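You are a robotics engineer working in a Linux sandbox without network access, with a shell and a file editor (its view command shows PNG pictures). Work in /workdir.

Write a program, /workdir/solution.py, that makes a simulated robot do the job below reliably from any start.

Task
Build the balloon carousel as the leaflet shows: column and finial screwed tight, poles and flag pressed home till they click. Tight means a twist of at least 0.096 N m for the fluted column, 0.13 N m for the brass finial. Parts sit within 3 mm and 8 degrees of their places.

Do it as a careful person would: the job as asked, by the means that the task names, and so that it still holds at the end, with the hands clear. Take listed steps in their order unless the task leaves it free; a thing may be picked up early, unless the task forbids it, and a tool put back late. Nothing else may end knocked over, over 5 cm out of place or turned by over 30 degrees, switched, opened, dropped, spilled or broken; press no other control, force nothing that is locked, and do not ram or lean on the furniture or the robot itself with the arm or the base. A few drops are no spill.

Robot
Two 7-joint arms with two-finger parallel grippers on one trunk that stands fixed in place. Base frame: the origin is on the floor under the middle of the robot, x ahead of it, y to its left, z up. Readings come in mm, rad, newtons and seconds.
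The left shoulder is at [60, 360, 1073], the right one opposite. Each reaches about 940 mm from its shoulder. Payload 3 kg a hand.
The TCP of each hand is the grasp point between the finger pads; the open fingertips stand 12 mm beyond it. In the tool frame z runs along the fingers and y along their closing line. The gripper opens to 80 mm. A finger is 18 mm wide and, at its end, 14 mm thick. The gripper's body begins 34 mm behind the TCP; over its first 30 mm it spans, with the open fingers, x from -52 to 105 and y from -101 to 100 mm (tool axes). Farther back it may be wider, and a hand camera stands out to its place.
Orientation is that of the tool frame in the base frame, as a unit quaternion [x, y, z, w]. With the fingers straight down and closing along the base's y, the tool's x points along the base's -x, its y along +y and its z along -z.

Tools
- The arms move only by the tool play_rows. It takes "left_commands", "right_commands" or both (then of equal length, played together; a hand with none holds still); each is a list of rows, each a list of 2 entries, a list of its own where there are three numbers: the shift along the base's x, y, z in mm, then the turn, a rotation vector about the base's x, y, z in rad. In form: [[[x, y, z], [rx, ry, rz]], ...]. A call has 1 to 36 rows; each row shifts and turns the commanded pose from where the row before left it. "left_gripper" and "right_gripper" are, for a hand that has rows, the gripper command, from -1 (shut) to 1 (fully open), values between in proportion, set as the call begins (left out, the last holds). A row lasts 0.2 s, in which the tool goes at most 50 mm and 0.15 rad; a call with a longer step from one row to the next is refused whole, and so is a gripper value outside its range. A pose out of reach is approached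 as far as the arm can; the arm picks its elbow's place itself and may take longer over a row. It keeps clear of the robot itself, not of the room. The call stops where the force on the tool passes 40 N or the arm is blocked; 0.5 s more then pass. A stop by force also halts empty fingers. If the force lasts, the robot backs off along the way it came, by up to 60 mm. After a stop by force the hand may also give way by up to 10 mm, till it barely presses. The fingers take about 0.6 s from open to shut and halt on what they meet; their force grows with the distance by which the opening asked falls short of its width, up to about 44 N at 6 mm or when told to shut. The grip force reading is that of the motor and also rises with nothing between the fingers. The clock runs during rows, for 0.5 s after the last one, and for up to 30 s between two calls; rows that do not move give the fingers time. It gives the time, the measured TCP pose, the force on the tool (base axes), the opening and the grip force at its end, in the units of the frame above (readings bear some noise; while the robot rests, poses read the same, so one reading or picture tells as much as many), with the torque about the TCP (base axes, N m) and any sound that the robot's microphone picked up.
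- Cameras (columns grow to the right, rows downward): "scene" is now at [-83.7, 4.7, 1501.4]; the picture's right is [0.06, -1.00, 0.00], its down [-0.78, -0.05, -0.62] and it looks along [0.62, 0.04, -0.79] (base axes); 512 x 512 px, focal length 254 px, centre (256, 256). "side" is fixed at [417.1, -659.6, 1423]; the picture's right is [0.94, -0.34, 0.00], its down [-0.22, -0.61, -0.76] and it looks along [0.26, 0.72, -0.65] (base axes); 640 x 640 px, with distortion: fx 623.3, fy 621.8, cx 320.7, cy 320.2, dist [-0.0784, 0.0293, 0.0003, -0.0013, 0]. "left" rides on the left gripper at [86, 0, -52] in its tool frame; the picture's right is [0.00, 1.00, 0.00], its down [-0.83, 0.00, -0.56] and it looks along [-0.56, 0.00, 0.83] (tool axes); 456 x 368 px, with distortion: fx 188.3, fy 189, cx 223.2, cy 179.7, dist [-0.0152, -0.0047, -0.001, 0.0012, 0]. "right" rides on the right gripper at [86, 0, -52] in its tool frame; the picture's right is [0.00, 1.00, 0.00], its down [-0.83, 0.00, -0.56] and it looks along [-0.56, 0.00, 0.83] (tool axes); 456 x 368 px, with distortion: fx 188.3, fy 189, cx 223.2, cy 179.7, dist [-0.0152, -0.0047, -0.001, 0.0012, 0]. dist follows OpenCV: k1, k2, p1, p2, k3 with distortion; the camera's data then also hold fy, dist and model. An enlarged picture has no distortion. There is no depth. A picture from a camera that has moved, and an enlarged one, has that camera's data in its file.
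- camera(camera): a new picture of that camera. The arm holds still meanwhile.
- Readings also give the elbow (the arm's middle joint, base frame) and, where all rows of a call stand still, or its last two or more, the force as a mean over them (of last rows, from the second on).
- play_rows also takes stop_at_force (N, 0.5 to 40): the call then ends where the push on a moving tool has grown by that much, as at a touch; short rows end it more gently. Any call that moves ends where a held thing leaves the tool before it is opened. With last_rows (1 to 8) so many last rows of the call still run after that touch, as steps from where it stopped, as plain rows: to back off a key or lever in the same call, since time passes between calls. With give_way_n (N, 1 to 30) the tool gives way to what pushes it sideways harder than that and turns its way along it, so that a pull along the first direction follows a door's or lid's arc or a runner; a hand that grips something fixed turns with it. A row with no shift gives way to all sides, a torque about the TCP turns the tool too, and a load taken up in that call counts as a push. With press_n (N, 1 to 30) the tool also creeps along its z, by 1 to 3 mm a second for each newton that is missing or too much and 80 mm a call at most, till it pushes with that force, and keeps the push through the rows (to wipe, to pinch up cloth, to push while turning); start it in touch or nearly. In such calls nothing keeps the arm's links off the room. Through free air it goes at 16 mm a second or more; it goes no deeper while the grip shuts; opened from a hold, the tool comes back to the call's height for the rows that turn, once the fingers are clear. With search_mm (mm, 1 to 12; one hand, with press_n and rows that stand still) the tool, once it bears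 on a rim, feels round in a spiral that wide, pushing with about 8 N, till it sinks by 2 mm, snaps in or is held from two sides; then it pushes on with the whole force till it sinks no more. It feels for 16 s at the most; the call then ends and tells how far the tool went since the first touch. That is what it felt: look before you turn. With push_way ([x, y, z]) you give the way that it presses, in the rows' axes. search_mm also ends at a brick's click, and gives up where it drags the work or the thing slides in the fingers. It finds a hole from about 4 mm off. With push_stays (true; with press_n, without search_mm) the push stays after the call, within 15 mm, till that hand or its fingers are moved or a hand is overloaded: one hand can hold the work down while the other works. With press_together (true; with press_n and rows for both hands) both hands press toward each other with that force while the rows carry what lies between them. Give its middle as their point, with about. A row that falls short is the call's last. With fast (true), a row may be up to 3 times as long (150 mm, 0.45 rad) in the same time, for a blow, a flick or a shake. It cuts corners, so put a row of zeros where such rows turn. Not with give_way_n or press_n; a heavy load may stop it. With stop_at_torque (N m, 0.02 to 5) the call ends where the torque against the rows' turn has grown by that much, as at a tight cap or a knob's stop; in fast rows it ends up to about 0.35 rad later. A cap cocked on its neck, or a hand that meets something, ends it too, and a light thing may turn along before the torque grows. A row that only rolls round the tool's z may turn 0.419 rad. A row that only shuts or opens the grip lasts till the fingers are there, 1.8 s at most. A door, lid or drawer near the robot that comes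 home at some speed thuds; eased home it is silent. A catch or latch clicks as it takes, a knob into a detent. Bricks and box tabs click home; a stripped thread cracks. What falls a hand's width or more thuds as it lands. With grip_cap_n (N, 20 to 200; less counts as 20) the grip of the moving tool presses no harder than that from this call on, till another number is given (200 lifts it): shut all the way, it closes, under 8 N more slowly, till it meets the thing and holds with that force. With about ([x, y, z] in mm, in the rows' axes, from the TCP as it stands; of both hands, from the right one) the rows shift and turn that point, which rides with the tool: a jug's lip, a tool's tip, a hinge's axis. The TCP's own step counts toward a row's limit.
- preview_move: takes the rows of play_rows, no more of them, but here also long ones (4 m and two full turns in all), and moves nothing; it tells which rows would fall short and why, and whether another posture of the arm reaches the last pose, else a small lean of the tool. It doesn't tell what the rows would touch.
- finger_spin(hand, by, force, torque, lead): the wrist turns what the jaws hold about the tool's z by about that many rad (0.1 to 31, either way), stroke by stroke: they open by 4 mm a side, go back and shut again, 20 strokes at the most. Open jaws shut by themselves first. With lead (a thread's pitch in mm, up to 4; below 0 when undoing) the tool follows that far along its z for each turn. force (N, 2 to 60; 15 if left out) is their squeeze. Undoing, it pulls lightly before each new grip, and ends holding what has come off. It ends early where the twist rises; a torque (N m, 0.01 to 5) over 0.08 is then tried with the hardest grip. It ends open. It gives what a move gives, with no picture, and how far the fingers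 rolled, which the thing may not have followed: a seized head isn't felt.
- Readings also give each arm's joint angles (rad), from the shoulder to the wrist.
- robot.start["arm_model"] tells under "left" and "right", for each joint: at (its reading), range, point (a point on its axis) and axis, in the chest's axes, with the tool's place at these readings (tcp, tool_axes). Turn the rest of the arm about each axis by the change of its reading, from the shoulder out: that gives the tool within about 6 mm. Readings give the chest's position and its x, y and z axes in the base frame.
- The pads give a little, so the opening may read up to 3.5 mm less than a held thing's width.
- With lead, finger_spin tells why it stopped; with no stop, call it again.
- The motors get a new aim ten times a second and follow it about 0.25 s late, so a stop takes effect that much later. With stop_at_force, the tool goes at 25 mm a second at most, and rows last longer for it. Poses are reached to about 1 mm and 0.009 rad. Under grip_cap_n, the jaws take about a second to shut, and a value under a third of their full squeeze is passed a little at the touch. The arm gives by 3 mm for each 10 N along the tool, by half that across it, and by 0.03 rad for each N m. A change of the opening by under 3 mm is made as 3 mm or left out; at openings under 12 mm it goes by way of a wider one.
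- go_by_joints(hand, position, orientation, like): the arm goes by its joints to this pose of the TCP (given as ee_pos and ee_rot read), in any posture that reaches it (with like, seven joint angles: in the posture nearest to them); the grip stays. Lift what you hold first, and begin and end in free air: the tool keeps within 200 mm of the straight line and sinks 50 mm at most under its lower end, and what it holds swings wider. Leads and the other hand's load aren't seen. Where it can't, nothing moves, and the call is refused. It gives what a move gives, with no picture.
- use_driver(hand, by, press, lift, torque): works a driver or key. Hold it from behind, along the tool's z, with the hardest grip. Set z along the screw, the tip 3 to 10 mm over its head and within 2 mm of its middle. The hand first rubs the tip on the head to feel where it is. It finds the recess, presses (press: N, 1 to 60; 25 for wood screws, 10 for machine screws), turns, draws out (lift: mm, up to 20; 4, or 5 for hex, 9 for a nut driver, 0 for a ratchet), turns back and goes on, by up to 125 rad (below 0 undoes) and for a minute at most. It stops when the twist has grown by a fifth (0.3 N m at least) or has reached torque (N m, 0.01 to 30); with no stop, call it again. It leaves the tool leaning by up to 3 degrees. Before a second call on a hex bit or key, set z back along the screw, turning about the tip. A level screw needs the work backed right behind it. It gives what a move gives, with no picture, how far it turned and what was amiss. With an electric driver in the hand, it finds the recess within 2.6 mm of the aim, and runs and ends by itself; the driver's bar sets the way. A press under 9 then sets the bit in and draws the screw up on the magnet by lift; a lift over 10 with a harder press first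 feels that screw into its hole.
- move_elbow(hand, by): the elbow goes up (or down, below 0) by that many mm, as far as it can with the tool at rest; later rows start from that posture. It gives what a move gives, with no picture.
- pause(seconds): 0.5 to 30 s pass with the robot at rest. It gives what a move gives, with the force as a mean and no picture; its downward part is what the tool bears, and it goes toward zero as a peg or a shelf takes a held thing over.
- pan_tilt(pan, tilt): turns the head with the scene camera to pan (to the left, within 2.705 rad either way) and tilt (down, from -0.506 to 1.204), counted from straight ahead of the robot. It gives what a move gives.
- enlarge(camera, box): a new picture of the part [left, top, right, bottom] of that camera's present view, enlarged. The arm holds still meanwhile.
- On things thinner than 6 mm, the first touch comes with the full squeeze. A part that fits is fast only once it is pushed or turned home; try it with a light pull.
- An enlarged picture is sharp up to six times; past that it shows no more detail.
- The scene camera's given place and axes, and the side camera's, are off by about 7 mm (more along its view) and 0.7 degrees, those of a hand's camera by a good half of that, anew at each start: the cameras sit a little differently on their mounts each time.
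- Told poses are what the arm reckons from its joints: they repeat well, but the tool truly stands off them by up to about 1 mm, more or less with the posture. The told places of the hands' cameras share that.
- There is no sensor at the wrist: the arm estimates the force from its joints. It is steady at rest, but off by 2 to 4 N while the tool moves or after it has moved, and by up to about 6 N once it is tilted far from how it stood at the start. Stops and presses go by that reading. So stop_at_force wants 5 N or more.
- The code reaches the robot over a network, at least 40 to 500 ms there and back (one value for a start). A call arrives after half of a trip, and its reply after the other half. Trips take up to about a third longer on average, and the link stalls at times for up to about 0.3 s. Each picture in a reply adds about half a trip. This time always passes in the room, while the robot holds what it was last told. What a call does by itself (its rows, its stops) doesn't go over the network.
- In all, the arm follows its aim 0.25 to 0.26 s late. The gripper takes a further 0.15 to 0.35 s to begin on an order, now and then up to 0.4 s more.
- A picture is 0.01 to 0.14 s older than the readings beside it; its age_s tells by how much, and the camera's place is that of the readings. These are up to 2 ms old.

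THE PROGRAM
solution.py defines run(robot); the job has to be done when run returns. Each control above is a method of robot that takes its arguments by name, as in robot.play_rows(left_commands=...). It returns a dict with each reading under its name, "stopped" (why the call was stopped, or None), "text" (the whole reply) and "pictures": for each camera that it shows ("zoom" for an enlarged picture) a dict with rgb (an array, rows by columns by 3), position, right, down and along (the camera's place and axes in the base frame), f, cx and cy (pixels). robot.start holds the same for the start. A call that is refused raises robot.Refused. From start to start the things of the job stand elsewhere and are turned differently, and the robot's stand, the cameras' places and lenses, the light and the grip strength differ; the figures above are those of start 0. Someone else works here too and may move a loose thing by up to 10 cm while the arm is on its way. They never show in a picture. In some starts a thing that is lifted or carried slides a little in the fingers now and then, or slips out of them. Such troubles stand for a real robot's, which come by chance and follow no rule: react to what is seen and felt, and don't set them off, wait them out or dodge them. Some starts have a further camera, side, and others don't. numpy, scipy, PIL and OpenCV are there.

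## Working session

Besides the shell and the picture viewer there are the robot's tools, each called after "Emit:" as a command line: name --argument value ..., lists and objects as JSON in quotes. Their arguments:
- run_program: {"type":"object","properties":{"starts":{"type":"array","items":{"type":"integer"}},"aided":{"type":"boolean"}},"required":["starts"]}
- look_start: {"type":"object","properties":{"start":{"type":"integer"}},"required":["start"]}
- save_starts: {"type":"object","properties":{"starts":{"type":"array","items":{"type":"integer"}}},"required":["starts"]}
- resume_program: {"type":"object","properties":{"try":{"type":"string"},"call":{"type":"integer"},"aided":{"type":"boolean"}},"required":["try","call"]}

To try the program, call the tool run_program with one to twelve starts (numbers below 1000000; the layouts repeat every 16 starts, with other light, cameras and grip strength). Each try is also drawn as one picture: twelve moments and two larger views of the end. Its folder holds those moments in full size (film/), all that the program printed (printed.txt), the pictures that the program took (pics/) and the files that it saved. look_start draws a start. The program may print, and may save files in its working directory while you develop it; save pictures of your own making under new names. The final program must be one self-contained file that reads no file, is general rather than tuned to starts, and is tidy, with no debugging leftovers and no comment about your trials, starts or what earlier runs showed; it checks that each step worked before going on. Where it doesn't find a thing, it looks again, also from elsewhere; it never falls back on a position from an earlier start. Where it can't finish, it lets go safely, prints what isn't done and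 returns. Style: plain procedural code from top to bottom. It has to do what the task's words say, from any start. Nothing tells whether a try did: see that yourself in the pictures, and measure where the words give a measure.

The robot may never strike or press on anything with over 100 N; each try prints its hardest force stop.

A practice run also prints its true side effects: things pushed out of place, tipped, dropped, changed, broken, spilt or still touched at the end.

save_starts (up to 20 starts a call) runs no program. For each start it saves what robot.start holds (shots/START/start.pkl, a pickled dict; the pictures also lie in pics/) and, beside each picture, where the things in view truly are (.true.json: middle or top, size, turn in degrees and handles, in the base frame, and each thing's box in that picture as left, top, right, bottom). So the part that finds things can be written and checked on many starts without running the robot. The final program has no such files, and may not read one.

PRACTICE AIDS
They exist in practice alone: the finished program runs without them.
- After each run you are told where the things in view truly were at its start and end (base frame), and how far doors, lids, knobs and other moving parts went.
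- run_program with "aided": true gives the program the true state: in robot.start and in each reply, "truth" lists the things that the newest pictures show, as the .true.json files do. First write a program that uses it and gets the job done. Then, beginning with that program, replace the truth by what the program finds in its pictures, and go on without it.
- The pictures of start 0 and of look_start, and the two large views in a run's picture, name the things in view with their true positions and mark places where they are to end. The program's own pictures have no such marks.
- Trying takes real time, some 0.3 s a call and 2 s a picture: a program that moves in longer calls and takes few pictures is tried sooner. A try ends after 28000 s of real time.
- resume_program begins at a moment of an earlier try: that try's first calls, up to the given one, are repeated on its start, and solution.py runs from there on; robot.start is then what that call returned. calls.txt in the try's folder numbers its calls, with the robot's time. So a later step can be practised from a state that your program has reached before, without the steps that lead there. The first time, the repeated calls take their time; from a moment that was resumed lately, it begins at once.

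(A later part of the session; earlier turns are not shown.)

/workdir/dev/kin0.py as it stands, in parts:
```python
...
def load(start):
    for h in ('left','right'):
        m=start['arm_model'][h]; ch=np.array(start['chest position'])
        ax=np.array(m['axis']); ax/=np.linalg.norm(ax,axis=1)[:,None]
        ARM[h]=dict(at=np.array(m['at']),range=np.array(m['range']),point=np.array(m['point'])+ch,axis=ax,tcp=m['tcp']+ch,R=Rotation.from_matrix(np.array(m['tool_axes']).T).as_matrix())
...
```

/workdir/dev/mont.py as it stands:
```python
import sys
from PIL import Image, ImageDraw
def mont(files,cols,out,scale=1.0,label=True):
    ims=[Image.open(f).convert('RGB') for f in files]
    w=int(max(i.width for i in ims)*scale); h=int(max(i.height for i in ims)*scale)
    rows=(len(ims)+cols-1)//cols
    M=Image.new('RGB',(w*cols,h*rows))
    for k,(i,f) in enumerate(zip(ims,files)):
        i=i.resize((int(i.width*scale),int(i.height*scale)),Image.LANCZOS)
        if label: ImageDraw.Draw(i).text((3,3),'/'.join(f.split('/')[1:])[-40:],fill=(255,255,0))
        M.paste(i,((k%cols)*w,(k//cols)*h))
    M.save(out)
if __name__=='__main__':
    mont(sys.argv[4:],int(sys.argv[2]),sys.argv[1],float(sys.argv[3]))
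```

Emit:
run_program --starts '[16,17,18,19,20,21,22,23,24,25,26,27]' --aided true

```text
start 16: the program ran to its end; ended at 21 s after 16 calls; force stops 0; side effects: none; picture: runs/014_start16/film.png
truly, at the start (base frame, mm): carousel base middle [713.0, -12.0, 747.0], turned -6.0 degrees; little balloon middle [729.0, -295.0, 745.0], turned -24.0 degrees; little balloon middle [895.0, -148.0, 745.0], turned 0.0 degrees; little balloon middle [621.0, -124.0, 745.0], turned 26.0 degrees; little balloon middle [665.0, -334.0, 745.0], turned 12.0 degrees; striped canopy middle [676.0, 194.0, 739.0], turned 123.0 degrees; fluted column middle [853.0, 217.0, 803.0], turned -90.0 degrees; brass pole middle [665.0, -178.0, 788.0], turned -90.0 degrees; brass pole middle [725.0, -178.0, 788.0], turned -90.0 degrees; brass pole middle [785.0, -178.0, 788.0], turned -90.0 degrees; brass pole middle [845.0, -178.0, 788.0], turned -90.0 degrees; brass finial middle [834.0, -14.0, 734.0], turned 165.0 degrees; little flag middle [810.0, 392.0, 726.0], turned 93.0 degrees; carousel parts board middle [755.0, -210.0, 738.0], turned -90.0 degrees; straw hat brim middle [700.0, -480.0, 729.0], turned -78.0 degrees; hat band middle [845.0, -430.0, 726.0], turned -90.0 degrees
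truly, at the end (base frame, mm): carousel base middle [713.0, -12.0, 747.0], turned -6.0 degrees; little balloon middle [729.0, -295.0, 745.0], turned -24.0 degrees; little balloon middle [895.0, -148.0, 745.0], turned 0.0 degrees; little balloon middle [621.0, -124.0, 745.0], turned 26.0 degrees; little balloon middle [665.0, -334.0, 745.0], turned 12.0 degrees; striped canopy middle [676.0, 194.0, 739.0], turned 123.0 degrees; fluted column middle [853.0, 217.0, 803.0], turned -90.0 degrees; brass pole middle [665.0, -178.0, 788.0], turned -90.0 degrees; brass pole middle [725.0, -178.0, 788.0], turned -90.0 degrees; brass pole middle [785.0, -178.0, 788.0], turned -90.0 degrees; brass pole middle [845.0, -178.0, 788.0], turned -90.0 degrees; brass finial middle [834.0, -14.0, 734.0], turned 165.0 degrees; little flag middle [810.0, 392.0, 726.0], turned 93.0 degrees; carousel parts board middle [755.0, -210.0, 738.0], turned -90.0 degrees

start 17: the program ran to its end; ended at 16 s after 16 calls; force stops 0; side effects: none; picture: runs/014_start17/film.png
truly, at the start (base frame, mm): carousel base middle [808.0, 82.0, 747.0], turned -2.0 degrees; little balloon middle [863.0, -84.0, 745.0], turned -3.0 degrees; little balloon middle [537.0, -3.0, 745.0], turned 125.0 degrees; little balloon middle [636.0, -94.0, 745.0], turned -64.0 degrees; little balloon middle [837.0, -305.0, 745.0], turned 149.0 degrees; striped canopy middle [687.0, 260.0, 739.0], turned 2.0 degrees; fluted column middle [800.0, 215.0, 803.0], turned -90.0 degrees; brass pole middle [620.0, -163.0, 788.0], turned -90.0 degrees; brass pole middle [680.0, -163.0, 788.0], turned -90.0 degrees; brass pole middle [740.0, -162.0, 788.0], turned -90.0 degrees; brass pole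 middle [800.0, -162.0, 788.0], turned -90.0 degrees; brass finial middle [689.0, 103.0, 734.0], turned -54.0 degrees; little flag middle [849.0, 270.0, 726.0], turned -120.0 degrees; carousel parts board middle [710.0, -194.0, 738.0], turned -90.0 degrees; straw hat brim middle [650.0, -480.0, 729.0], turned -78.0 degrees; peg board middle [800.0, 270.0, 732.0], turned -90.0 degrees
truly, at the end (base frame, mm): carousel base middle [808.0, 82.0, 747.0], turned -2.0 degrees; little balloon middle [863.0, -84.0, 745.0], turned -3.0 degrees; little balloon middle [537.0, -3.0, 745.0], turned 125.0 degrees; little balloon middle [636.0, -94.0, 745.0], turned -64.0 degrees; little balloon middle [837.0, -305.0, 745.0], turned 149.0 degrees; striped canopy middle [687.0, 260.0, 739.0], turned 2.0 degrees; fluted column middle [800.0, 215.0, 803.0], turned -90.0 degrees; brass pole middle [620.0, -163.0, 788.0], turned -90.0 degrees; brass pole middle [680.0, -163.0, 788.0], turned -90.0 degrees; brass pole middle [740.0, -162.0, 788.0], turned -90.0 degrees; brass pole middle [800.0, -162.0, 788.0], turned -90.0 degrees; brass finial middle [689.0, 103.0, 734.0], turned -54.0 degrees; little flag middle [849.0, 270.0, 726.0], turned -120.0 degrees; carousel parts board middle [710.0, -194.0, 738.0], turned -90.0 degrees

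start 18: the program ran to its end; ended at 18 s after 16 calls; force stops 0; side effects: none; picture: runs/014_start18/film.png
truly, at the start (base frame, mm): carousel base middle [678.0, 9.0, 747.0], turned 118.0 degrees; little balloon middle [815.0, -121.0, 745.0], turned 113.0 degrees; little balloon middle [536.0, -207.0, 745.0], turned 134.0 degrees; little balloon middle [679.0, -248.0, 763.0], turned 145.0 degrees; little balloon middle [844.0, -50.0, 745.0], turned 89.0 degrees; striped canopy middle [656.0, 197.0, 739.0], turned 65.0 degrees; fluted column middle [824.0, 231.0, 803.0], turned -83.0 degrees; brass pole middle [623.0, -196.0, 788.0], turned -90.0 degrees; brass pole middle [683.0, -196.0, 788.0], turned -90.0 degrees; brass pole middle [743.0, -196.0, 788.0], turned -90.0 degrees; brass pole middle [803.0, -197.0, 788.0], turned -90.0 degrees; brass finial middle [793.0, 425.0, 734.0], turned 109.0 degrees; little flag middle [717.0, 398.0, 726.0], turned -82.0 degrees; carousel parts board middle [712.0, -228.0, 738.0], turned -90.0 degrees; peg board middle [817.0, 286.0, 732.0], turned -83.0 degrees; straw hat brim middle [650.0, -480.0, 729.0], turned -78.0 degrees
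truly, at the end (base frame, mm): carousel base middle [678.0, 9.0, 747.0], turned 118.0 degrees; little balloon middle [815.0, -121.0, 745.0], turned 113.0 degrees; little balloon middle [536.0, -207.0, 745.0], turned 134.0 degrees; little balloon middle [679.0, -248.0, 763.0], turned 145.0 degrees; little balloon middle [844.0, -50.0, 745.0], turned 89.0 degrees; striped canopy middle [656.0, 197.0, 739.0], turned 65.0 degrees; fluted column middle [824.0, 231.0, 803.0], turned -83.0 degrees; brass pole middle [623.0, -196.0, 788.0], turned -90.0 degrees; brass pole middle [683.0, -196.0, 788.0], turned -90.0 degrees; brass pole middle [743.0, -196.0, 788.0], turned -90.0 degrees; brass pole middle [803.0, -197.0, 788.0], turned -90.0 degrees; brass finial middle [793.0, 425.0, 734.0], turned 109.0 degrees; little flag middle [717.0, 398.0, 726.0], turned -82.0 degrees; carousel parts board middle [712.0, -228.0, 738.0], turned -90.0 degrees

start 19: the program ran to its end; ended at 20 s after 16 calls; force stops 0; side effects: none; picture: runs/014_start19/film.png
truly, at the start (base frame, mm): carousel base middle [751.0, 111.0, 747.0], turned 179.0 degrees; little balloon middle [624.0, -252.0, 745.0], turned 59.0 degrees; little balloon middle [713.0, -77.0, 745.0], turned -9.0 degrees; little balloon middle [758.0, -21.0, 745.0], turned 63.0 degrees; little balloon middle [861.0, -41.0, 745.0], turned 84.0 degrees; striped canopy middle [635.0, 349.0, 739.0], turned -131.0 degrees; fluted column middle [794.0, 279.0, 803.0], turned -79.0 degrees; brass pole middle [615.0, -128.0, 788.0], turned -90.0 degrees; brass pole middle [675.0, -128.0, 788.0], turned -90.0 degrees; brass pole middle [735.0, -128.0, 788.0], turned -90.0 degrees; brass pole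 middle [795.0, -128.0, 788.0], turned -90.0 degrees; brass finial middle [859.0, 237.0, 734.0], turned -145.0 degrees; little flag middle [849.0, 319.0, 725.0], turned -118.0 degrees; carousel parts board middle [705.0, -160.0, 738.0], turned -90.0 degrees; peg board middle [783.0, 333.0, 732.0], turned -79.0 degrees; straw hat brim middle [650.0, -430.0, 729.0], turned -78.0 degrees
truly, at the end (base frame, mm): carousel base middle [751.0, 111.0, 747.0], turned 179.0 degrees; little balloon middle [624.0, -252.0, 745.0], turned 59.0 degrees; little balloon middle [713.0, -77.0, 745.0], turned -9.0 degrees; little balloon middle [758.0, -21.0, 745.0], turned 63.0 degrees; little balloon middle [861.0, -41.0, 745.0], turned 84.0 degrees; striped canopy middle [635.0, 349.0, 739.0], turned -131.0 degrees; fluted column middle [794.0, 279.0, 803.0], turned -79.0 degrees; brass pole middle [615.0, -128.0, 788.0], turned -90.0 degrees; brass pole middle [675.0, -128.0, 788.0], turned -90.0 degrees; brass pole middle [735.0, -128.0, 788.0], turned -90.0 degrees; brass pole middle [795.0, -128.0, 788.0], turned -90.0 degrees; brass finial middle [859.0, 237.0, 734.0], turned -145.0 degrees; little flag middle [849.0, 319.0, 725.0], turned -118.0 degrees; carousel parts board middle [705.0, -160.0, 738.0], turned -90.0 degrees

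start 20: the program ran to its end; ended at 12 s after 16 calls; force stops 0; side effects: none; picture: runs/014_start20/film.png
truly, at the start (base frame, mm): carousel base middle [762.0, 10.0, 747.0], turned -138.0 degrees; little balloon middle [589.0, -8.0, 745.0], turned 132.0 degrees; little balloon middle [730.0, -332.0, 745.0], turned 32.0 degrees; little balloon middle [551.0, -266.0, 745.0], turned -125.0 degrees; little balloon middle [818.0, -128.0, 745.0], turned 12.0 degrees; striped canopy middle [620.0, 260.0, 739.0], turned -93.0 degrees; fluted column middle [769.0, 180.0, 803.0], turned -74.0 degrees; brass pole middle [577.0, -194.0, 788.0], turned -82.0 degrees; brass pole middle [636.0, -185.0, 788.0], turned -82.0 degrees; brass pole middle [696.0, -177.0, 788.0], turned -82.0 degrees; brass pole middle [755.0, -168.0, 788.0], turned -82.0 degrees; brass finial middle [620.0, 79.0, 734.0], turned -135.0 degrees; little flag middle [872.0, 340.0, 726.0], turned 102.0 degrees; peg board middle [754.0, 233.0, 732.0], turned -74.0 degrees; carousel parts board middle [670.0, -213.0, 738.0], turned -82.0 degrees; straw hat brim middle [650.0, -480.0, 729.0], turned -78.0 degrees
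truly, at the end (base frame, mm): carousel base middle [762.0, 10.0, 747.0], turned -138.0 degrees; little balloon middle [589.0, -8.0, 745.0], turned 132.0 degrees; little balloon middle [730.0, -332.0, 745.0], turned 32.0 degrees; little balloon middle [551.0, -266.0, 745.0], turned -125.0 degrees; little balloon middle [818.0, -128.0, 745.0], turned 12.0 degrees; striped canopy middle [620.0, 260.0, 739.0], turned -93.0 degrees; fluted column middle [769.0, 180.0, 803.0], turned -74.0 degrees; brass pole middle [577.0, -194.0, 788.0], turned -82.0 degrees; brass pole middle [636.0, -185.0, 788.0], turned -82.0 degrees; brass pole middle [696.0, -177.0, 788.0], turned -82.0 degrees; brass pole middle [755.0, -168.0, 788.0], turned -82.0 degrees; brass finial middle [620.0, 79.0, 734.0], turned -135.0 degrees; little flag middle [872.0, 340.0, 726.0], turned 102.0 degrees; carousel parts board middle [670.0, -213.0, 738.0], turned -82.0 degrees

start 21: the program ran to its end; ended at 14 s after 16 calls; force stops 0; side effects: none; picture: runs/014_start21/film.png
truly, at the start (base frame, mm): carousel base middle [720.0, -30.0, 747.0], turned -89.0 degrees; little balloon middle [622.0, -320.0, 745.0], turned -166.0 degrees; little balloon middle [544.0, -144.0, 745.0], turned 177.0 degrees; little balloon middle [544.0, -261.0, 745.0], turned 129.0 degrees; little balloon middle [854.0, -220.0, 732.0], turned -86.0 degrees; striped canopy middle [658.0, 207.0, 739.0], turned 14.0 degrees; fluted column middle [801.0, 221.0, 803.0], turned -85.0 degrees; brass pole middle [623.0, -170.0, 788.0], turned -91.0 degrees; brass pole middle [683.0, -171.0, 788.0], turned -91.0 degrees; brass pole middle [743.0, -172.0, 788.0], turned -91.0 degrees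; brass pole middle [803.0, -173.0, 788.0], turned -91.0 degrees; brass finial middle [805.0, 156.0, 734.0], turned -117.0 degrees; little flag middle [883.0, 276.0, 726.0], turned 82.0 degrees; carousel parts board middle [713.0, -204.0, 738.0], turned -91.0 degrees; peg board middle [796.0, 276.0, 732.0], turned -85.0 degrees
truly, at the end (base frame, mm): carousel base middle [720.0, -30.0, 747.0], turned -89.0 degrees; little balloon middle [622.0, -320.0, 745.0], turned -166.0 degrees; little balloon middle [544.0, -144.0, 745.0], turned 177.0 degrees; little balloon middle [544.0, -261.0, 745.0], turned 129.0 degrees; little balloon middle [854.0, -220.0, 732.0], turned -86.0 degrees; striped canopy middle [658.0, 207.0, 739.0], turned 14.0 degrees; fluted column middle [801.0, 221.0, 803.0], turned -85.0 degrees; brass pole middle [623.0, -170.0, 788.0], turned -91.0 degrees; brass pole middle [683.0, -171.0, 788.0], turned -91.0 degrees; brass pole middle [743.0, -172.0, 788.0], turned -91.0 degrees; brass pole middle [803.0, -173.0, 788.0], turned -91.0 degrees; brass finial middle [805.0, 156.0, 734.0], turned -117.0 degrees; little flag middle [883.0, 276.0, 726.0], turned 82.0 degrees; carousel parts board middle [713.0, -204.0, 738.0], turned -91.0 degrees

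start 22: the program ran to its end; ended at 17 s after 16 calls; force stops 0; side effects: none; picture: runs/014_start22/film.png
truly, at the start (base frame, mm): carousel base middle [650.0, 38.0, 747.0], turned 84.0 degrees; little balloon middle [611.0, -308.0, 745.0], turned 87.0 degrees; little balloon middle [789.0, -157.0, 745.0], turned 80.0 degrees; little balloon middle [711.0, -122.0, 745.0], turned -28.0 degrees; little balloon middle [620.0, -75.0, 745.0], turned 144.0 degrees; striped canopy middle [699.0, 271.0, 739.0], turned 91.0 degrees; fluted column middle [825.0, 133.0, 803.0], turned -91.0 degrees; brass pole middle [639.0, -222.0, 788.0], turned -81.0 degrees; brass pole middle [698.0, -212.0, 788.0], turned -81.0 degrees; brass pole middle [757.0, -203.0, 788.0], turned -81.0 degrees; brass pole middle [816.0, -193.0, 788.0], turned -81.0 degrees; brass finial middle [568.0, 240.0, 734.0], turned -88.0 degrees; little flag middle [795.0, 279.0, 725.0], turned -77.0 degrees; carousel parts board middle [733.0, -239.0, 738.0], turned -81.0 degrees; straw hat brim middle [650.0, -480.0, 729.0], turned -78.0 degrees; hat band middle [795.0, -430.0, 726.0], turned -90.0 degrees
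truly, at the end (base frame, mm): carousel base middle [650.0, 38.0, 747.0], turned 84.0 degrees; little balloon middle [611.0, -308.0, 745.0], turned 87.0 degrees; little balloon middle [789.0, -157.0, 745.0], turned 80.0 degrees; little balloon middle [711.0, -122.0, 745.0], turned -28.0 degrees; little balloon middle [620.0, -75.0, 745.0], turned 144.0 degrees; striped canopy middle [699.0, 271.0, 739.0], turned 91.0 degrees; fluted column middle [825.0, 133.0, 803.0], turned -91.0 degrees; brass pole middle [639.0, -222.0, 788.0], turned -81.0 degrees; brass pole middle [698.0, -212.0, 788.0], turned -81.0 degrees; brass pole middle [757.0, -203.0, 788.0], turned -81.0 degrees; brass pole middle [816.0, -193.0, 788.0], turned -81.0 degrees; brass finial middle [568.0, 240.0, 734.0], turned -88.0 degrees; little flag middle [795.0, 279.0, 725.0], turned -77.0 degrees; carousel parts board middle [733.0, -239.0, 738.0], turned -81.0 degrees

start 23: the program ran to its end; ended at 14 s after 16 calls; force stops 0; side effects: none; picture: runs/014_start23/film.png
truly, at the start (base frame, mm): carousel base middle [670.0, -9.0, 747.0], turned 127.0 degrees; little balloon middle [567.0, -269.0, 745.0], turned 70.0 degrees; little balloon middle [720.0, -297.0, 745.0], turned 84.0 degrees; little balloon middle [540.0, -175.0, 745.0], turned 9.0 degrees; little balloon middle [842.0, -122.0, 745.0], turned 142.0 degrees; striped canopy middle [636.0, 177.0, 739.0], turned -16.0 degrees; fluted column middle [794.0, 205.0, 803.0], turned -78.0 degrees; brass pole middle [637.0, -161.0, 788.0], turned -94.0 degrees; brass pole middle [697.0, -165.0, 788.0], turned -94.0 degrees; brass pole middle [757.0, -169.0, 788.0], turned -94.0 degrees; brass pole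 middle [817.0, -172.0, 788.0], turned -94.0 degrees; brass finial middle [703.0, 400.0, 734.0], turned 134.0 degrees; little flag middle [689.0, 311.0, 725.0], turned 87.0 degrees; carousel parts board middle [725.0, -199.0, 738.0], turned -94.0 degrees; peg board middle [782.0, 259.0, 732.0], turned -78.0 degrees; straw hat brim middle [650.0, -480.0, 729.0], turned -78.0 degrees
truly, at the end (base frame, mm): carousel base middle [670.0, -9.0, 747.0], turned 127.0 degrees; little balloon middle [567.0, -269.0, 745.0], turned 70.0 degrees; little balloon middle [720.0, -297.0, 745.0], turned 84.0 degrees; little balloon middle [540.0, -175.0, 745.0], turned 9.0 degrees; little balloon middle [842.0, -122.0, 745.0], turned 142.0 degrees; striped canopy middle [636.0, 177.0, 739.0], turned -16.0 degrees; fluted column middle [794.0, 205.0, 803.0], turned -78.0 degrees; brass pole middle [637.0, -161.0, 788.0], turned -94.0 degrees; brass pole middle [697.0, -165.0, 788.0], turned -94.0 degrees; brass pole middle [757.0, -169.0, 788.0], turned -94.0 degrees; brass pole middle [817.0, -172.0, 788.0], turned -94.0 degrees; brass finial middle [703.0, 400.0, 734.0], turned 134.0 degrees; little flag middle [689.0, 311.0, 725.0], turned 87.0 degrees; carousel parts board middle [725.0, -199.0, 738.0], turned -94.0 degrees

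start 24: the program ran to its end; ended at 14 s after 16 calls; force stops 0; side effects: none; picture: runs/014_start24/film.png
truly, at the start (base frame, mm): carousel base middle [745.0, -24.0, 747.0], turned 37.0 degrees; little balloon middle [577.0, -367.0, 745.0], turned -93.0 degrees; little balloon middle [679.0, -156.0, 745.0], turned 140.0 degrees; little balloon middle [660.0, -384.0, 745.0], turned 26.0 degrees; little balloon middle [774.0, -158.0, 745.0], turned -134.0 degrees; striped canopy middle [604.0, 193.0, 739.0], turned -25.0 degrees; fluted column middle [777.0, 205.0, 803.0], turned -84.0 degrees; brass pole middle [599.0, -229.0, 788.0], turned -89.0 degrees; brass pole middle [659.0, -227.0, 788.0], turned -89.0 degrees; brass pole middle [719.0, -226.0, 788.0], turned -89.0 degrees; brass pole middle [779.0, -225.0, 788.0], turned -89.0 degrees; brass finial middle [763.0, 363.0, 736.0], turned 16.0 degrees; little flag middle [724.0, 188.0, 725.0], turned 133.0 degrees; carousel parts board middle [689.0, -259.0, 738.0], turned -89.0 degrees; peg board middle [771.0, 260.0, 732.0], turned -84.0 degrees; straw hat brim middle [650.0, -530.0, 729.0], turned -78.0 degrees
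truly, at the end (base frame, mm): carousel base middle [745.0, -24.0, 747.0], turned 37.0 degrees; little balloon middle [577.0, -367.0, 745.0], turned -93.0 degrees; little balloon middle [679.0, -156.0, 745.0], turned 140.0 degrees; little balloon middle [660.0, -384.0, 745.0], turned 26.0 degrees; little balloon middle [774.0, -158.0, 745.0], turned -134.0 degrees; striped canopy middle [604.0, 193.0, 739.0], turned -25.0 degrees; fluted column middle [777.0, 205.0, 803.0], turned -84.0 degrees; brass pole middle [599.0, -229.0, 788.0], turned -89.0 degrees; brass pole middle [659.0, -227.0, 788.0], turned -89.0 degrees; brass pole middle [719.0, -226.0, 788.0], turned -89.0 degrees; brass pole middle [779.0, -225.0, 788.0], turned -89.0 degrees; brass finial middle [763.0, 363.0, 736.0], turned 16.0 degrees; little flag middle [724.0, 188.0, 725.0], turned 133.0 degrees; carousel parts board middle [689.0, -259.0, 738.0], turned -89.0 degrees

start 25: the program ran to its end; ended at 13 s after 16 calls; force stops 0; side effects: none; picture: runs/014_start25/film.png
truly, at the start (base frame, mm): carousel base middle [719.0, 69.0, 747.0], turned 179.0 degrees; little balloon middle [861.0, -136.0, 745.0], turned -170.0 degrees; little balloon middle [801.0, -115.0, 745.0], turned -178.0 degrees; little balloon middle [551.0, -74.0, 745.0], turned -172.0 degrees; little balloon middle [687.0, -95.0, 745.0], turned -90.0 degrees; striped canopy middle [615.0, 258.0, 739.0], turned -14.0 degrees; fluted column middle [799.0, 219.0, 803.0], turned -97.0 degrees; brass pole middle [636.0, -203.0, 788.0], turned -98.0 degrees; brass pole middle [695.0, -211.0, 788.0], turned -98.0 degrees; brass pole middle [755.0, -219.0, 788.0], turned -98.0 degrees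; brass pole middle [814.0, -227.0, 788.0], turned -98.0 degrees; brass finial middle [694.0, 372.0, 734.0], turned 42.0 degrees; little flag middle [585.0, 100.0, 725.0], turned -124.0 degrees; carousel parts board middle [721.0, -247.0, 738.0], turned -98.0 degrees; peg board middle [806.0, 274.0, 732.0], turned -97.0 degrees
truly, at the end (base frame, mm): carousel base middle [719.0, 69.0, 747.0], turned 179.0 degrees; little balloon middle [861.0, -136.0, 745.0], turned -170.0 degrees; little balloon middle [801.0, -115.0, 745.0], turned -178.0 degrees; little balloon middle [551.0, -74.0, 745.0], turned -172.0 degrees; little balloon middle [687.0, -95.0, 745.0], turned -90.0 degrees; striped canopy middle [615.0, 258.0, 739.0], turned -14.0 degrees; fluted column middle [799.0, 219.0, 803.0], turned -97.0 degrees; brass pole middle [636.0, -203.0, 788.0], turned -98.0 degrees; brass pole middle [695.0, -211.0, 788.0], turned -98.0 degrees; brass pole middle [755.0, -219.0, 788.0], turned -98.0 degrees; brass pole middle [814.0, -227.0, 788.0], turned -98.0 degrees; brass finial middle [694.0, 372.0, 734.0], turned 42.0 degrees; little flag middle [585.0, 100.0, 725.0], turned -124.0 degrees; carousel parts board middle [721.0, -247.0, 738.0], turned -98.0 degrees

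start 26: the program ran to its end; ended at 14 s after 16 calls; force stops 0; side effects: none; picture: runs/014_start26/film.png
truly, at the start (base frame, mm): carousel base middle [697.0, -72.0, 747.0], turned 73.0 degrees; little balloon middle [553.0, -365.0, 745.0], turned -106.0 degrees; little balloon middle [658.0, 49.0, 745.0], turned 71.0 degrees; little balloon middle [760.0, -343.0, 745.0], turned 105.0 degrees; little balloon middle [677.0, -354.0, 745.0], turned -113.0 degrees; striped canopy middle [576.0, 174.0, 739.0], turned -42.0 degrees; fluted column middle [771.0, 199.0, 803.0], turned -66.0 degrees; brass pole middle [594.0, -214.0, 788.0], turned -87.0 degrees; brass pole middle [654.0, -211.0, 788.0], turned -87.0 degrees; brass pole middle [714.0, -208.0, 788.0], turned -87.0 degrees; brass pole middle [774.0, -204.0, 788.0], turned -87.0 degrees; brass finial middle [716.0, 205.0, 734.0], turned -23.0 degrees; little flag middle [696.0, 122.0, 725.0], turned 155.0 degrees; carousel parts board middle [685.0, -241.0, 738.0], turned -87.0 degrees; peg board middle [748.0, 249.0, 732.0], turned -66.0 degrees; straw hat brim middle [650.0, -530.0, 729.0], turned -78.0 degrees
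truly, at the end (base frame, mm): carousel base middle [697.0, -72.0, 747.0], turned 73.0 degrees; little balloon middle [553.0, -365.0, 745.0], turned -106.0 degrees; little balloon middle [658.0, 49.0, 745.0], turned 71.0 degrees; little balloon middle [760.0, -343.0, 745.0], turned 105.0 degrees; little balloon middle [677.0, -354.0, 745.0], turned -113.0 degrees; striped canopy middle [576.0, 174.0, 739.0], turned -42.0 degrees; fluted column middle [771.0, 199.0, 803.0], turned -66.0 degrees; brass pole middle [594.0, -214.0, 788.0], turned -87.0 degrees; brass pole middle [654.0, -211.0, 788.0], turned -87.0 degrees; brass pole middle [714.0, -208.0, 788.0], turned -87.0 degrees; brass pole middle [774.0, -204.0, 788.0], turned -87.0 degrees; brass finial middle [716.0, 205.0, 734.0], turned -23.0 degrees; little flag middle [696.0, 122.0, 725.0], turned 155.0 degrees; carousel parts board middle [685.0, -241.0, 738.0], turned -87.0 degrees

start 27: the program ran to its end; ended at 14 s after 16 calls; force stops 0; side effects: none; picture: runs/014_start27/film.png
truly, at the start (base frame, mm): carousel base middle [624.0, 30.0, 747.0], turned -94.0 degrees; little balloon middle [860.0, 56.0, 745.0], turned -12.0 degrees; little balloon middle [680.0, -108.0, 745.0], turned -54.0 degrees; little balloon middle [771.0, -46.0, 745.0], turned -39.0 degrees; little balloon middle [755.0, -127.0, 745.0], turned 163.0 degrees; striped canopy middle [602.0, 178.0, 739.0], turned 179.0 degrees; fluted column middle [774.0, 213.0, 803.0], turned -64.0 degrees; brass pole middle [614.0, -236.0, 788.0], turned -80.0 degrees; brass pole middle [673.0, -225.0, 788.0], turned -80.0 degrees; brass pole middle [732.0, -215.0, 788.0], turned -80.0 degrees; brass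 pole middle [791.0, -204.0, 788.0], turned -80.0 degrees; brass finial middle [753.0, 405.0, 734.0], turned -35.0 degrees; little flag middle [733.0, 181.0, 726.0], turned -10.0 degrees; carousel parts board middle [708.0, -252.0, 738.0], turned -80.0 degrees; peg board middle [750.0, 262.0, 732.0], turned -64.0 degrees; straw hat brim middle [650.0, -480.0, 729.0], turned -78.0 degrees
truly, at the end (base frame, mm): carousel base middle [624.0, 30.0, 747.0], turned -94.0 degrees; little balloon middle [860.0, 56.0, 745.0], turned -12.0 degrees; little balloon middle [680.0, -108.0, 745.0], turned -54.0 degrees; little balloon middle [771.0, -46.0, 745.0], turned -39.0 degrees; little balloon middle [755.0, -127.0, 745.0], turned 163.0 degrees; striped canopy middle [602.0, 178.0, 739.0], turned 179.0 degrees; fluted column middle [774.0, 213.0, 803.0], turned -64.0 degrees; brass pole middle [614.0, -236.0, 788.0], turned -80.0 degrees; brass pole middle [673.0, -225.0, 788.0], turned -80.0 degrees; brass pole middle [732.0, -215.0, 788.0], turned -80.0 degrees; brass pole middle [791.0, -204.0, 788.0], turned -80.0 degrees; brass finial middle [753.0, 405.0, 734.0], turned -35.0 degrees; little flag middle [733.0, 181.0, 726.0], turned -10.0 degrees; carousel parts board middle [708.0, -252.0, 738.0], turned -80.0 degrees
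```

Emit:
run_program --starts '[28,29,30,31]' --aided true

```text
start 28: the program ran to its end; ended at 21 s after 16 calls; force stops 0; side effects: none; picture: runs/015_start28/film.png
truly, at the start (base frame, mm): carousel base middle [774.0, 94.0, 747.0], turned 61.0 degrees; little balloon middle [737.0, -281.0, 745.0], turned -122.0 degrees; little balloon middle [536.0, 128.0, 745.0], turned -23.0 degrees; little balloon middle [877.0, -226.0, 745.0], turned -54.0 degrees; little balloon middle [868.0, -163.0, 745.0], turned -112.0 degrees; striped canopy middle [638.0, 369.0, 739.0], turned 166.0 degrees; fluted column middle [790.0, 261.0, 803.0], turned -93.0 degrees; brass pole middle [615.0, -68.0, 788.0], turned -100.0 degrees; brass pole middle [674.0, -79.0, 788.0], turned -100.0 degrees; brass pole middle [733.0, -90.0, 788.0], turned -100.0 degrees; brass pole middle [792.0, -100.0, 788.0], turned -100.0 degrees; brass finial middle [851.0, 317.0, 734.0], turned -170.0 degrees; little flag middle [764.0, 444.0, 726.0], turned 37.0 degrees; carousel parts board middle [698.0, -116.0, 738.0], turned -100.0 degrees; straw hat brim middle [650.0, -430.0, 729.0], turned -78.0 degrees; hat band middle [795.0, -380.0, 726.0], turned -90.0 degrees
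truly, at the end (base frame, mm): carousel base middle [774.0, 94.0, 747.0], turned 61.0 degrees; little balloon middle [737.0, -281.0, 745.0], turned -122.0 degrees; little balloon middle [536.0, 128.0, 745.0], turned -23.0 degrees; little balloon middle [877.0, -226.0, 745.0], turned -54.0 degrees; little balloon middle [868.0, -163.0, 745.0], turned -112.0 degrees; striped canopy middle [638.0, 369.0, 739.0], turned 166.0 degrees; fluted column middle [790.0, 261.0, 803.0], turned -93.0 degrees; brass pole middle [615.0, -68.0, 788.0], turned -100.0 degrees; brass pole middle [674.0, -79.0, 788.0], turned -100.0 degrees; brass pole middle [733.0, -90.0, 788.0], turned -100.0 degrees; brass pole middle [792.0, -100.0, 788.0], turned -100.0 degrees; brass finial middle [851.0, 317.0, 734.0], turned -170.0 degrees; little flag middle [764.0, 444.0, 726.0], turned 37.0 degrees; carousel parts board middle [698.0, -116.0, 738.0], turned -100.0 degrees

start 29: the program ran to its end; ended at 19 s after 16 calls; force stops 0; side effects: none; picture: runs/015_start29/film.png
truly, at the start (base frame, mm): carousel base middle [711.0, 89.0, 747.0], turned 54.0 degrees; little balloon middle [537.0, 54.0, 745.0], turned 89.0 degrees; little balloon middle [775.0, -154.0, 763.0], turned -118.0 degrees; little balloon middle [653.0, -195.0, 745.0], turned 84.0 degrees; little balloon middle [821.0, -220.0, 745.0], turned -7.0 degrees; striped canopy middle [622.0, 418.0, 739.0], turned -50.0 degrees; fluted column middle [813.0, 329.0, 803.0], turned -72.0 degrees; brass pole middle [584.0, -92.0, 788.0], turned -81.0 degrees; brass pole middle [643.0, -83.0, 788.0], turned -81.0 degrees; brass pole middle [702.0, -73.0, 788.0], turned -81.0 degrees; brass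 pole middle [761.0, -64.0, 788.0], turned -81.0 degrees; brass finial middle [568.0, 261.0, 734.0], turned 21.0 degrees; little flag middle [668.0, 253.0, 726.0], turned -54.0 degrees; carousel parts board middle [678.0, -110.0, 738.0], turned -81.0 degrees; straw hat brim middle [650.0, -380.0, 729.0], turned -78.0 degrees; hat band middle [795.0, -330.0, 726.0], turned -90.0 degrees
truly, at the end (base frame, mm): carousel base middle [711.0, 89.0, 747.0], turned 54.0 degrees; little balloon middle [537.0, 54.0, 745.0], turned 89.0 degrees; little balloon middle [775.0, -154.0, 763.0], turned -118.0 degrees; little balloon middle [653.0, -195.0, 745.0], turned 84.0 degrees; little balloon middle [821.0, -220.0, 745.0], turned -7.0 degrees; striped canopy middle [622.0, 418.0, 739.0], turned -50.0 degrees; fluted column middle [813.0, 329.0, 803.0], turned -72.0 degrees; brass pole middle [584.0, -92.0, 788.0], turned -81.0 degrees; brass pole middle [643.0, -83.0, 788.0], turned -81.0 degrees; brass pole middle [702.0, -73.0, 788.0], turned -81.0 degrees; brass pole middle [761.0, -64.0, 788.0], turned -81.0 degrees; brass finial middle [568.0, 261.0, 734.0], turned 21.0 degrees; little flag middle [668.0, 253.0, 726.0], turned -54.0 degrees; carousel parts board middle [678.0, -110.0, 738.0], turned -81.0 degrees; straw hat brim middle [650.0, -380.0, 729.0], turned -78.0 degrees; hat band middle [795.0, -330.0, 726.0], turned -90.0 degrees

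start 30: the program ran to its end; ended at 13 s after 16 calls; force stops 0; side effects: none; picture: runs/015_start30/film.png
truly, at the start (base frame, mm): carousel base middle [660.0, 58.0, 747.0], turned -24.0 degrees; little balloon middle [571.0, -63.0, 745.0], turned 177.0 degrees; little balloon middle [554.0, -225.0, 745.0], turned -167.0 degrees; little balloon middle [653.0, -246.0, 745.0], turned -143.0 degrees; little balloon middle [828.0, 118.0, 745.0], turned 43.0 degrees; striped canopy middle [654.0, 367.0, 739.0], turned -57.0 degrees; fluted column middle [822.0, 273.0, 803.0], turned -89.0 degrees; brass pole middle [647.0, -122.0, 788.0], turned -88.0 degrees; brass pole middle [707.0, -119.0, 788.0], turned -88.0 degrees; brass pole middle [767.0, -116.0, 788.0], turned -88.0 degrees; brass pole middle [826.0, -114.0, 788.0], turned -88.0 degrees; brass finial middle [831.0, 426.0, 734.0], turned -57.0 degrees; little flag middle [625.0, 191.0, 725.0], turned -159.0 degrees; carousel parts board middle [738.0, -150.0, 738.0], turned -88.0 degrees; straw hat brim middle [650.0, -430.0, 729.0], turned -78.0 degrees; hat band middle [795.0, -380.0, 726.0], turned -90.0 degrees
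truly, at the end (base frame, mm): carousel base middle [660.0, 58.0, 747.0], turned -24.0 degrees; little balloon middle [571.0, -63.0, 745.0], turned 177.0 degrees; little balloon middle [554.0, -225.0, 745.0], turned -167.0 degrees; little balloon middle [653.0, -246.0, 745.0], turned -143.0 degrees; little balloon middle [828.0, 118.0, 745.0], turned 43.0 degrees; striped canopy middle [654.0, 367.0, 739.0], turned -57.0 degrees; fluted column middle [822.0, 273.0, 803.0], turned -89.0 degrees; brass pole middle [647.0, -122.0, 788.0], turned -88.0 degrees; brass pole middle [707.0, -119.0, 788.0], turned -88.0 degrees; brass pole middle [767.0, -116.0, 788.0], turned -88.0 degrees; brass pole middle [826.0, -114.0, 788.0], turned -88.0 degrees; brass finial middle [831.0, 426.0, 734.0], turned -57.0 degrees; little flag middle [625.0, 191.0, 725.0], turned -159.0 degrees; carousel parts board middle [738.0, -150.0, 738.0], turned -88.0 degrees

start 31: the program ran to its end; ended at 15 s after 16 calls; force stops 0; side effects: none; picture: runs/015_start31/film.png
truly, at the start (base frame, mm): carousel base middle [737.0, 60.0, 747.0], turned -91.0 degrees; little balloon middle [723.0, -245.0, 763.0], turned 106.0 degrees; little balloon middle [601.0, 53.0, 745.0], turned -98.0 degrees; little balloon middle [561.0, -50.0, 745.0], turned -59.0 degrees; little balloon middle [769.0, -64.0, 745.0], turned -40.0 degrees; striped canopy middle [605.0, 323.0, 739.0], turned -35.0 degrees; fluted column middle [759.0, 248.0, 803.0], turned -96.0 degrees; brass pole middle [655.0, -173.0, 788.0], turned -81.0 degrees; brass pole middle [714.0, -164.0, 788.0], turned -81.0 degrees; brass pole middle [773.0, -155.0, 788.0], turned -81.0 degrees; brass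 pole middle [833.0, -146.0, 788.0], turned -81.0 degrees; brass finial middle [779.0, 200.0, 734.0], turned 153.0 degrees; little flag middle [544.0, 183.0, 726.0], turned -164.0 degrees; carousel parts board middle [749.0, -191.0, 738.0], turned -81.0 degrees; straw hat brim middle [650.0, -480.0, 729.0], turned -78.0 degrees; hat band middle [795.0, -430.0, 726.0], turned -90.0 degrees
truly, at the end (base frame, mm): carousel base middle [737.0, 60.0, 747.0], turned -91.0 degrees; little balloon middle [723.0, -245.0, 763.0], turned 106.0 degrees; little balloon middle [601.0, 53.0, 745.0], turned -98.0 degrees; little balloon middle [561.0, -50.0, 745.0], turned -59.0 degrees; little balloon middle [769.0, -64.0, 745.0], turned -40.0 degrees; striped canopy middle [605.0, 323.0, 739.0], turned -35.0 degrees; fluted column middle [759.0, 248.0, 803.0], turned -96.0 degrees; brass pole middle [655.0, -173.0, 788.0], turned -81.0 degrees; brass pole middle [714.0, -164.0, 788.0], turned -81.0 degrees; brass pole middle [773.0, -155.0, 788.0], turned -81.0 degrees; brass pole middle [833.0, -146.0, 788.0], turned -81.0 degrees; brass finial middle [779.0, 200.0, 734.0], turned 153.0 degrees; little flag middle [544.0, 183.0, 726.0], turned -164.0 degrees; carousel parts board middle [749.0, -191.0, 738.0], turned -81.0 degrees
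```

```bash
ls /workdir/runs
```

```text
002_start0
003_start0
004_start0
005_start10
006_start10
007_start10
008_start10
009_start10
010_start10
011_start10
012_start10
013_start0
014_start16
014_start17
014_start18
014_start19
014_start20
014_start21
014_start22
014_start23
014_start24
014_start25
014_start26
014_start27
015_start28
015_start29
015_start30
015_start31
```

```bash
cd /workdir; cat > dev/data.py <<'E'
import pickle,glob,numpy as np
def survey_log(s):
    L=pickle.load(open(glob.glob(f'/workdir/runs/01[45]_start{s}/log.pkl')[0],'rb'))
    import json
    th={}
    for f in sorted(glob.glob(f'/workdir/shots/{s%16}/pics/*.true.json')):
        for t in json.load(open(f))['things']: th[(t['name'],round(t['centre'][0]/8),round(t['centre'][1]/8))]=t
    out=list(th.values())
    for t in L[-1]['things']:
        if all(np.linalg.norm(np.array(t['centre'])-o['centre'])>4 for o in out): out.append(t)
    return L[:-1],out,L[-1]['start']
def sheet(ims,cols,path,scale=1):
    import cv2
    h=max(i.shape[0] for i in ims); w=max(i.shape[1] for i in ims)
    M=np.zeros((h*((len(ims)+cols-1)//cols),w*cols,3),np.uint8)
    for k,i in enumerate(ims):
        if i.ndim==2: i=np.stack([i]*3,-1)
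        M[k//cols*h:k//cols*h+i.shape[0],k%cols*w:k%cols*w+i.shape[1]]=np.clip(i,0,255)
    if scale!=1: M=cv2.resize(M,None,fx=scale,fy=scale,interpolation=cv2.INTER_AREA if scale<1 else cv2.INTER_CUBIC)
    cv2.imwrite(path,M[...,::-1])
E
python3 -c "
import sys; sys.path.insert(0,'dev')
from data import *
L,T,st=survey_log(24)
print([round(e['pic']['f']) for e in L])
sheet([e['pic']['rgb'] for e in L],4,'/tmp/m1.png')
"
```

```text
[188, 188, 441, 440, 432, 443, 429, 368, 383, 365, 395, 403]
```

View /tmp/m1.png

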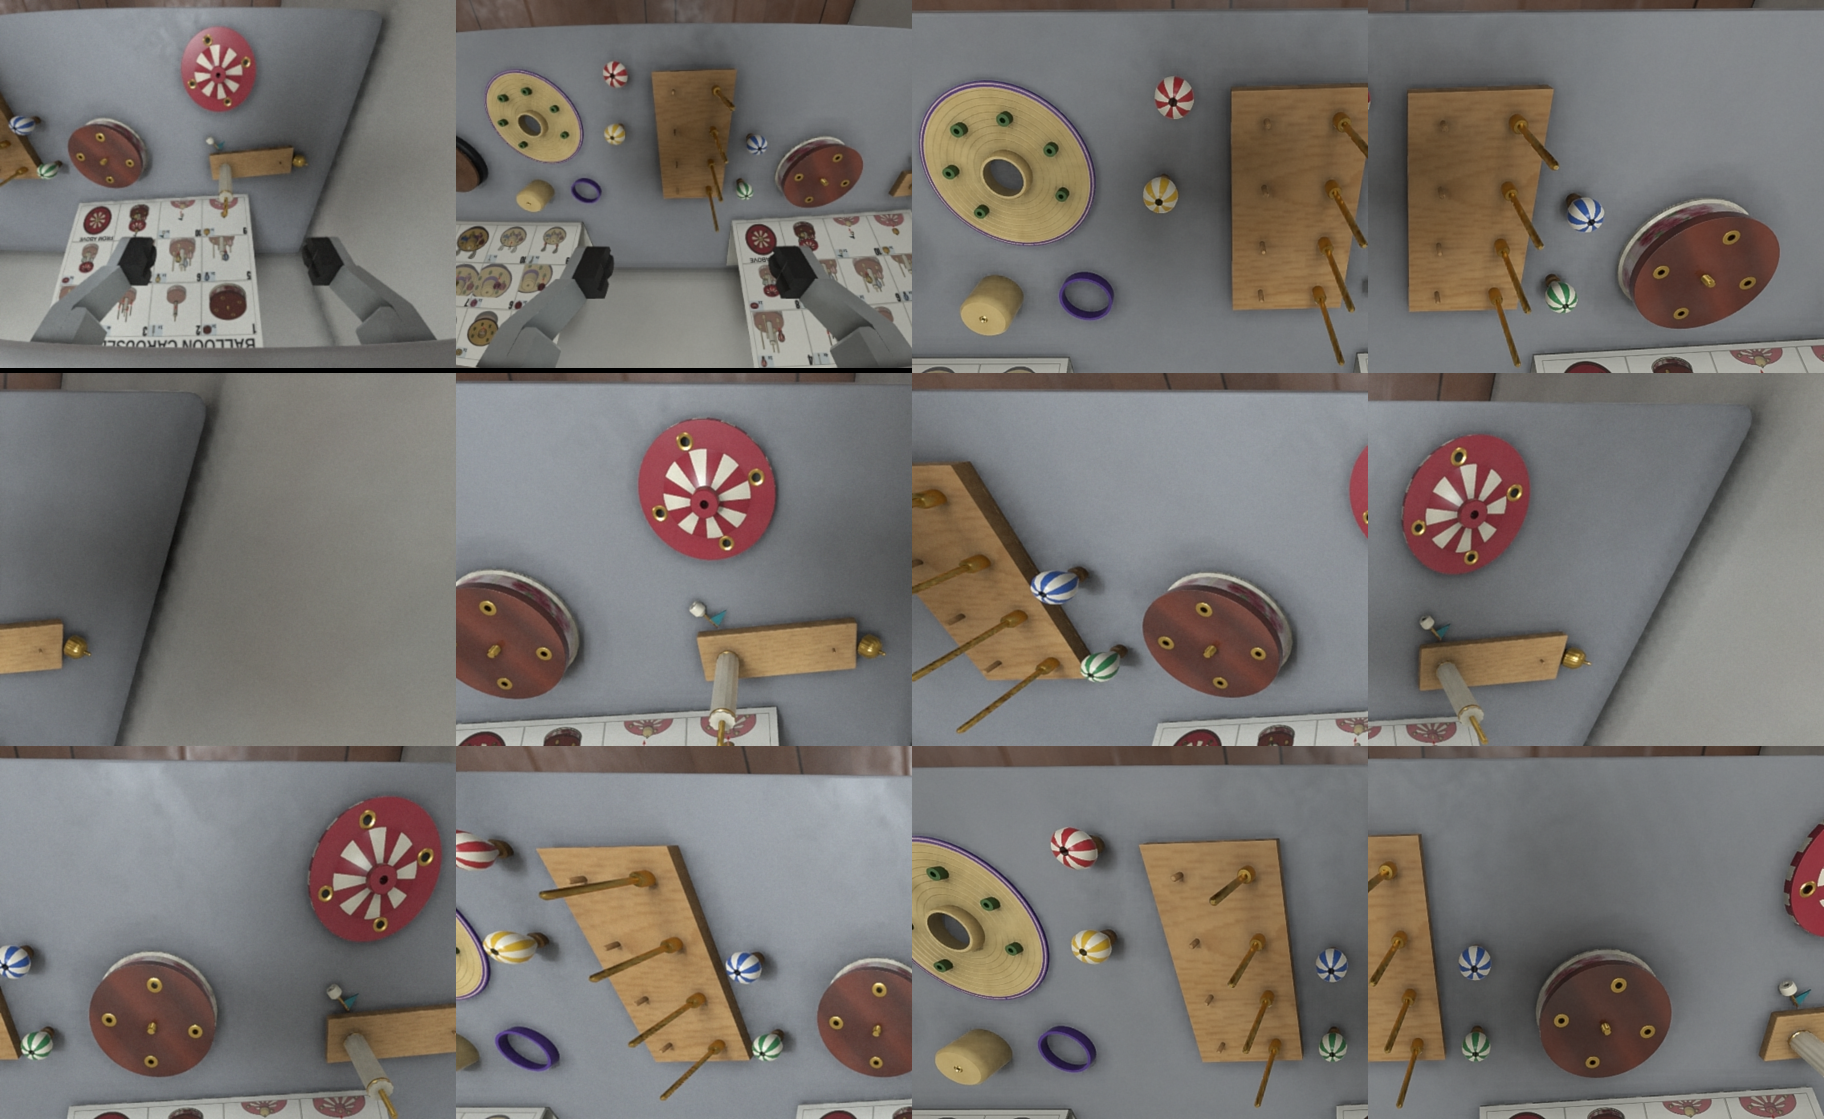

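```bash
cd /workdir; python3 dev/mont.py /tmp/m1.png 4 1 runs/005_start10/col_{side,side2,under,own}.png runs/008_start10/p_{side,side2,own,own2}.png runs/009_start10/{b_side,b_under,b_own,k_side,k_under,k_own}.png runs/010_start10/f_{side,under,own}.png runs/011_start10/g_{side,side2,own}.png
```

```text
(no output)
```

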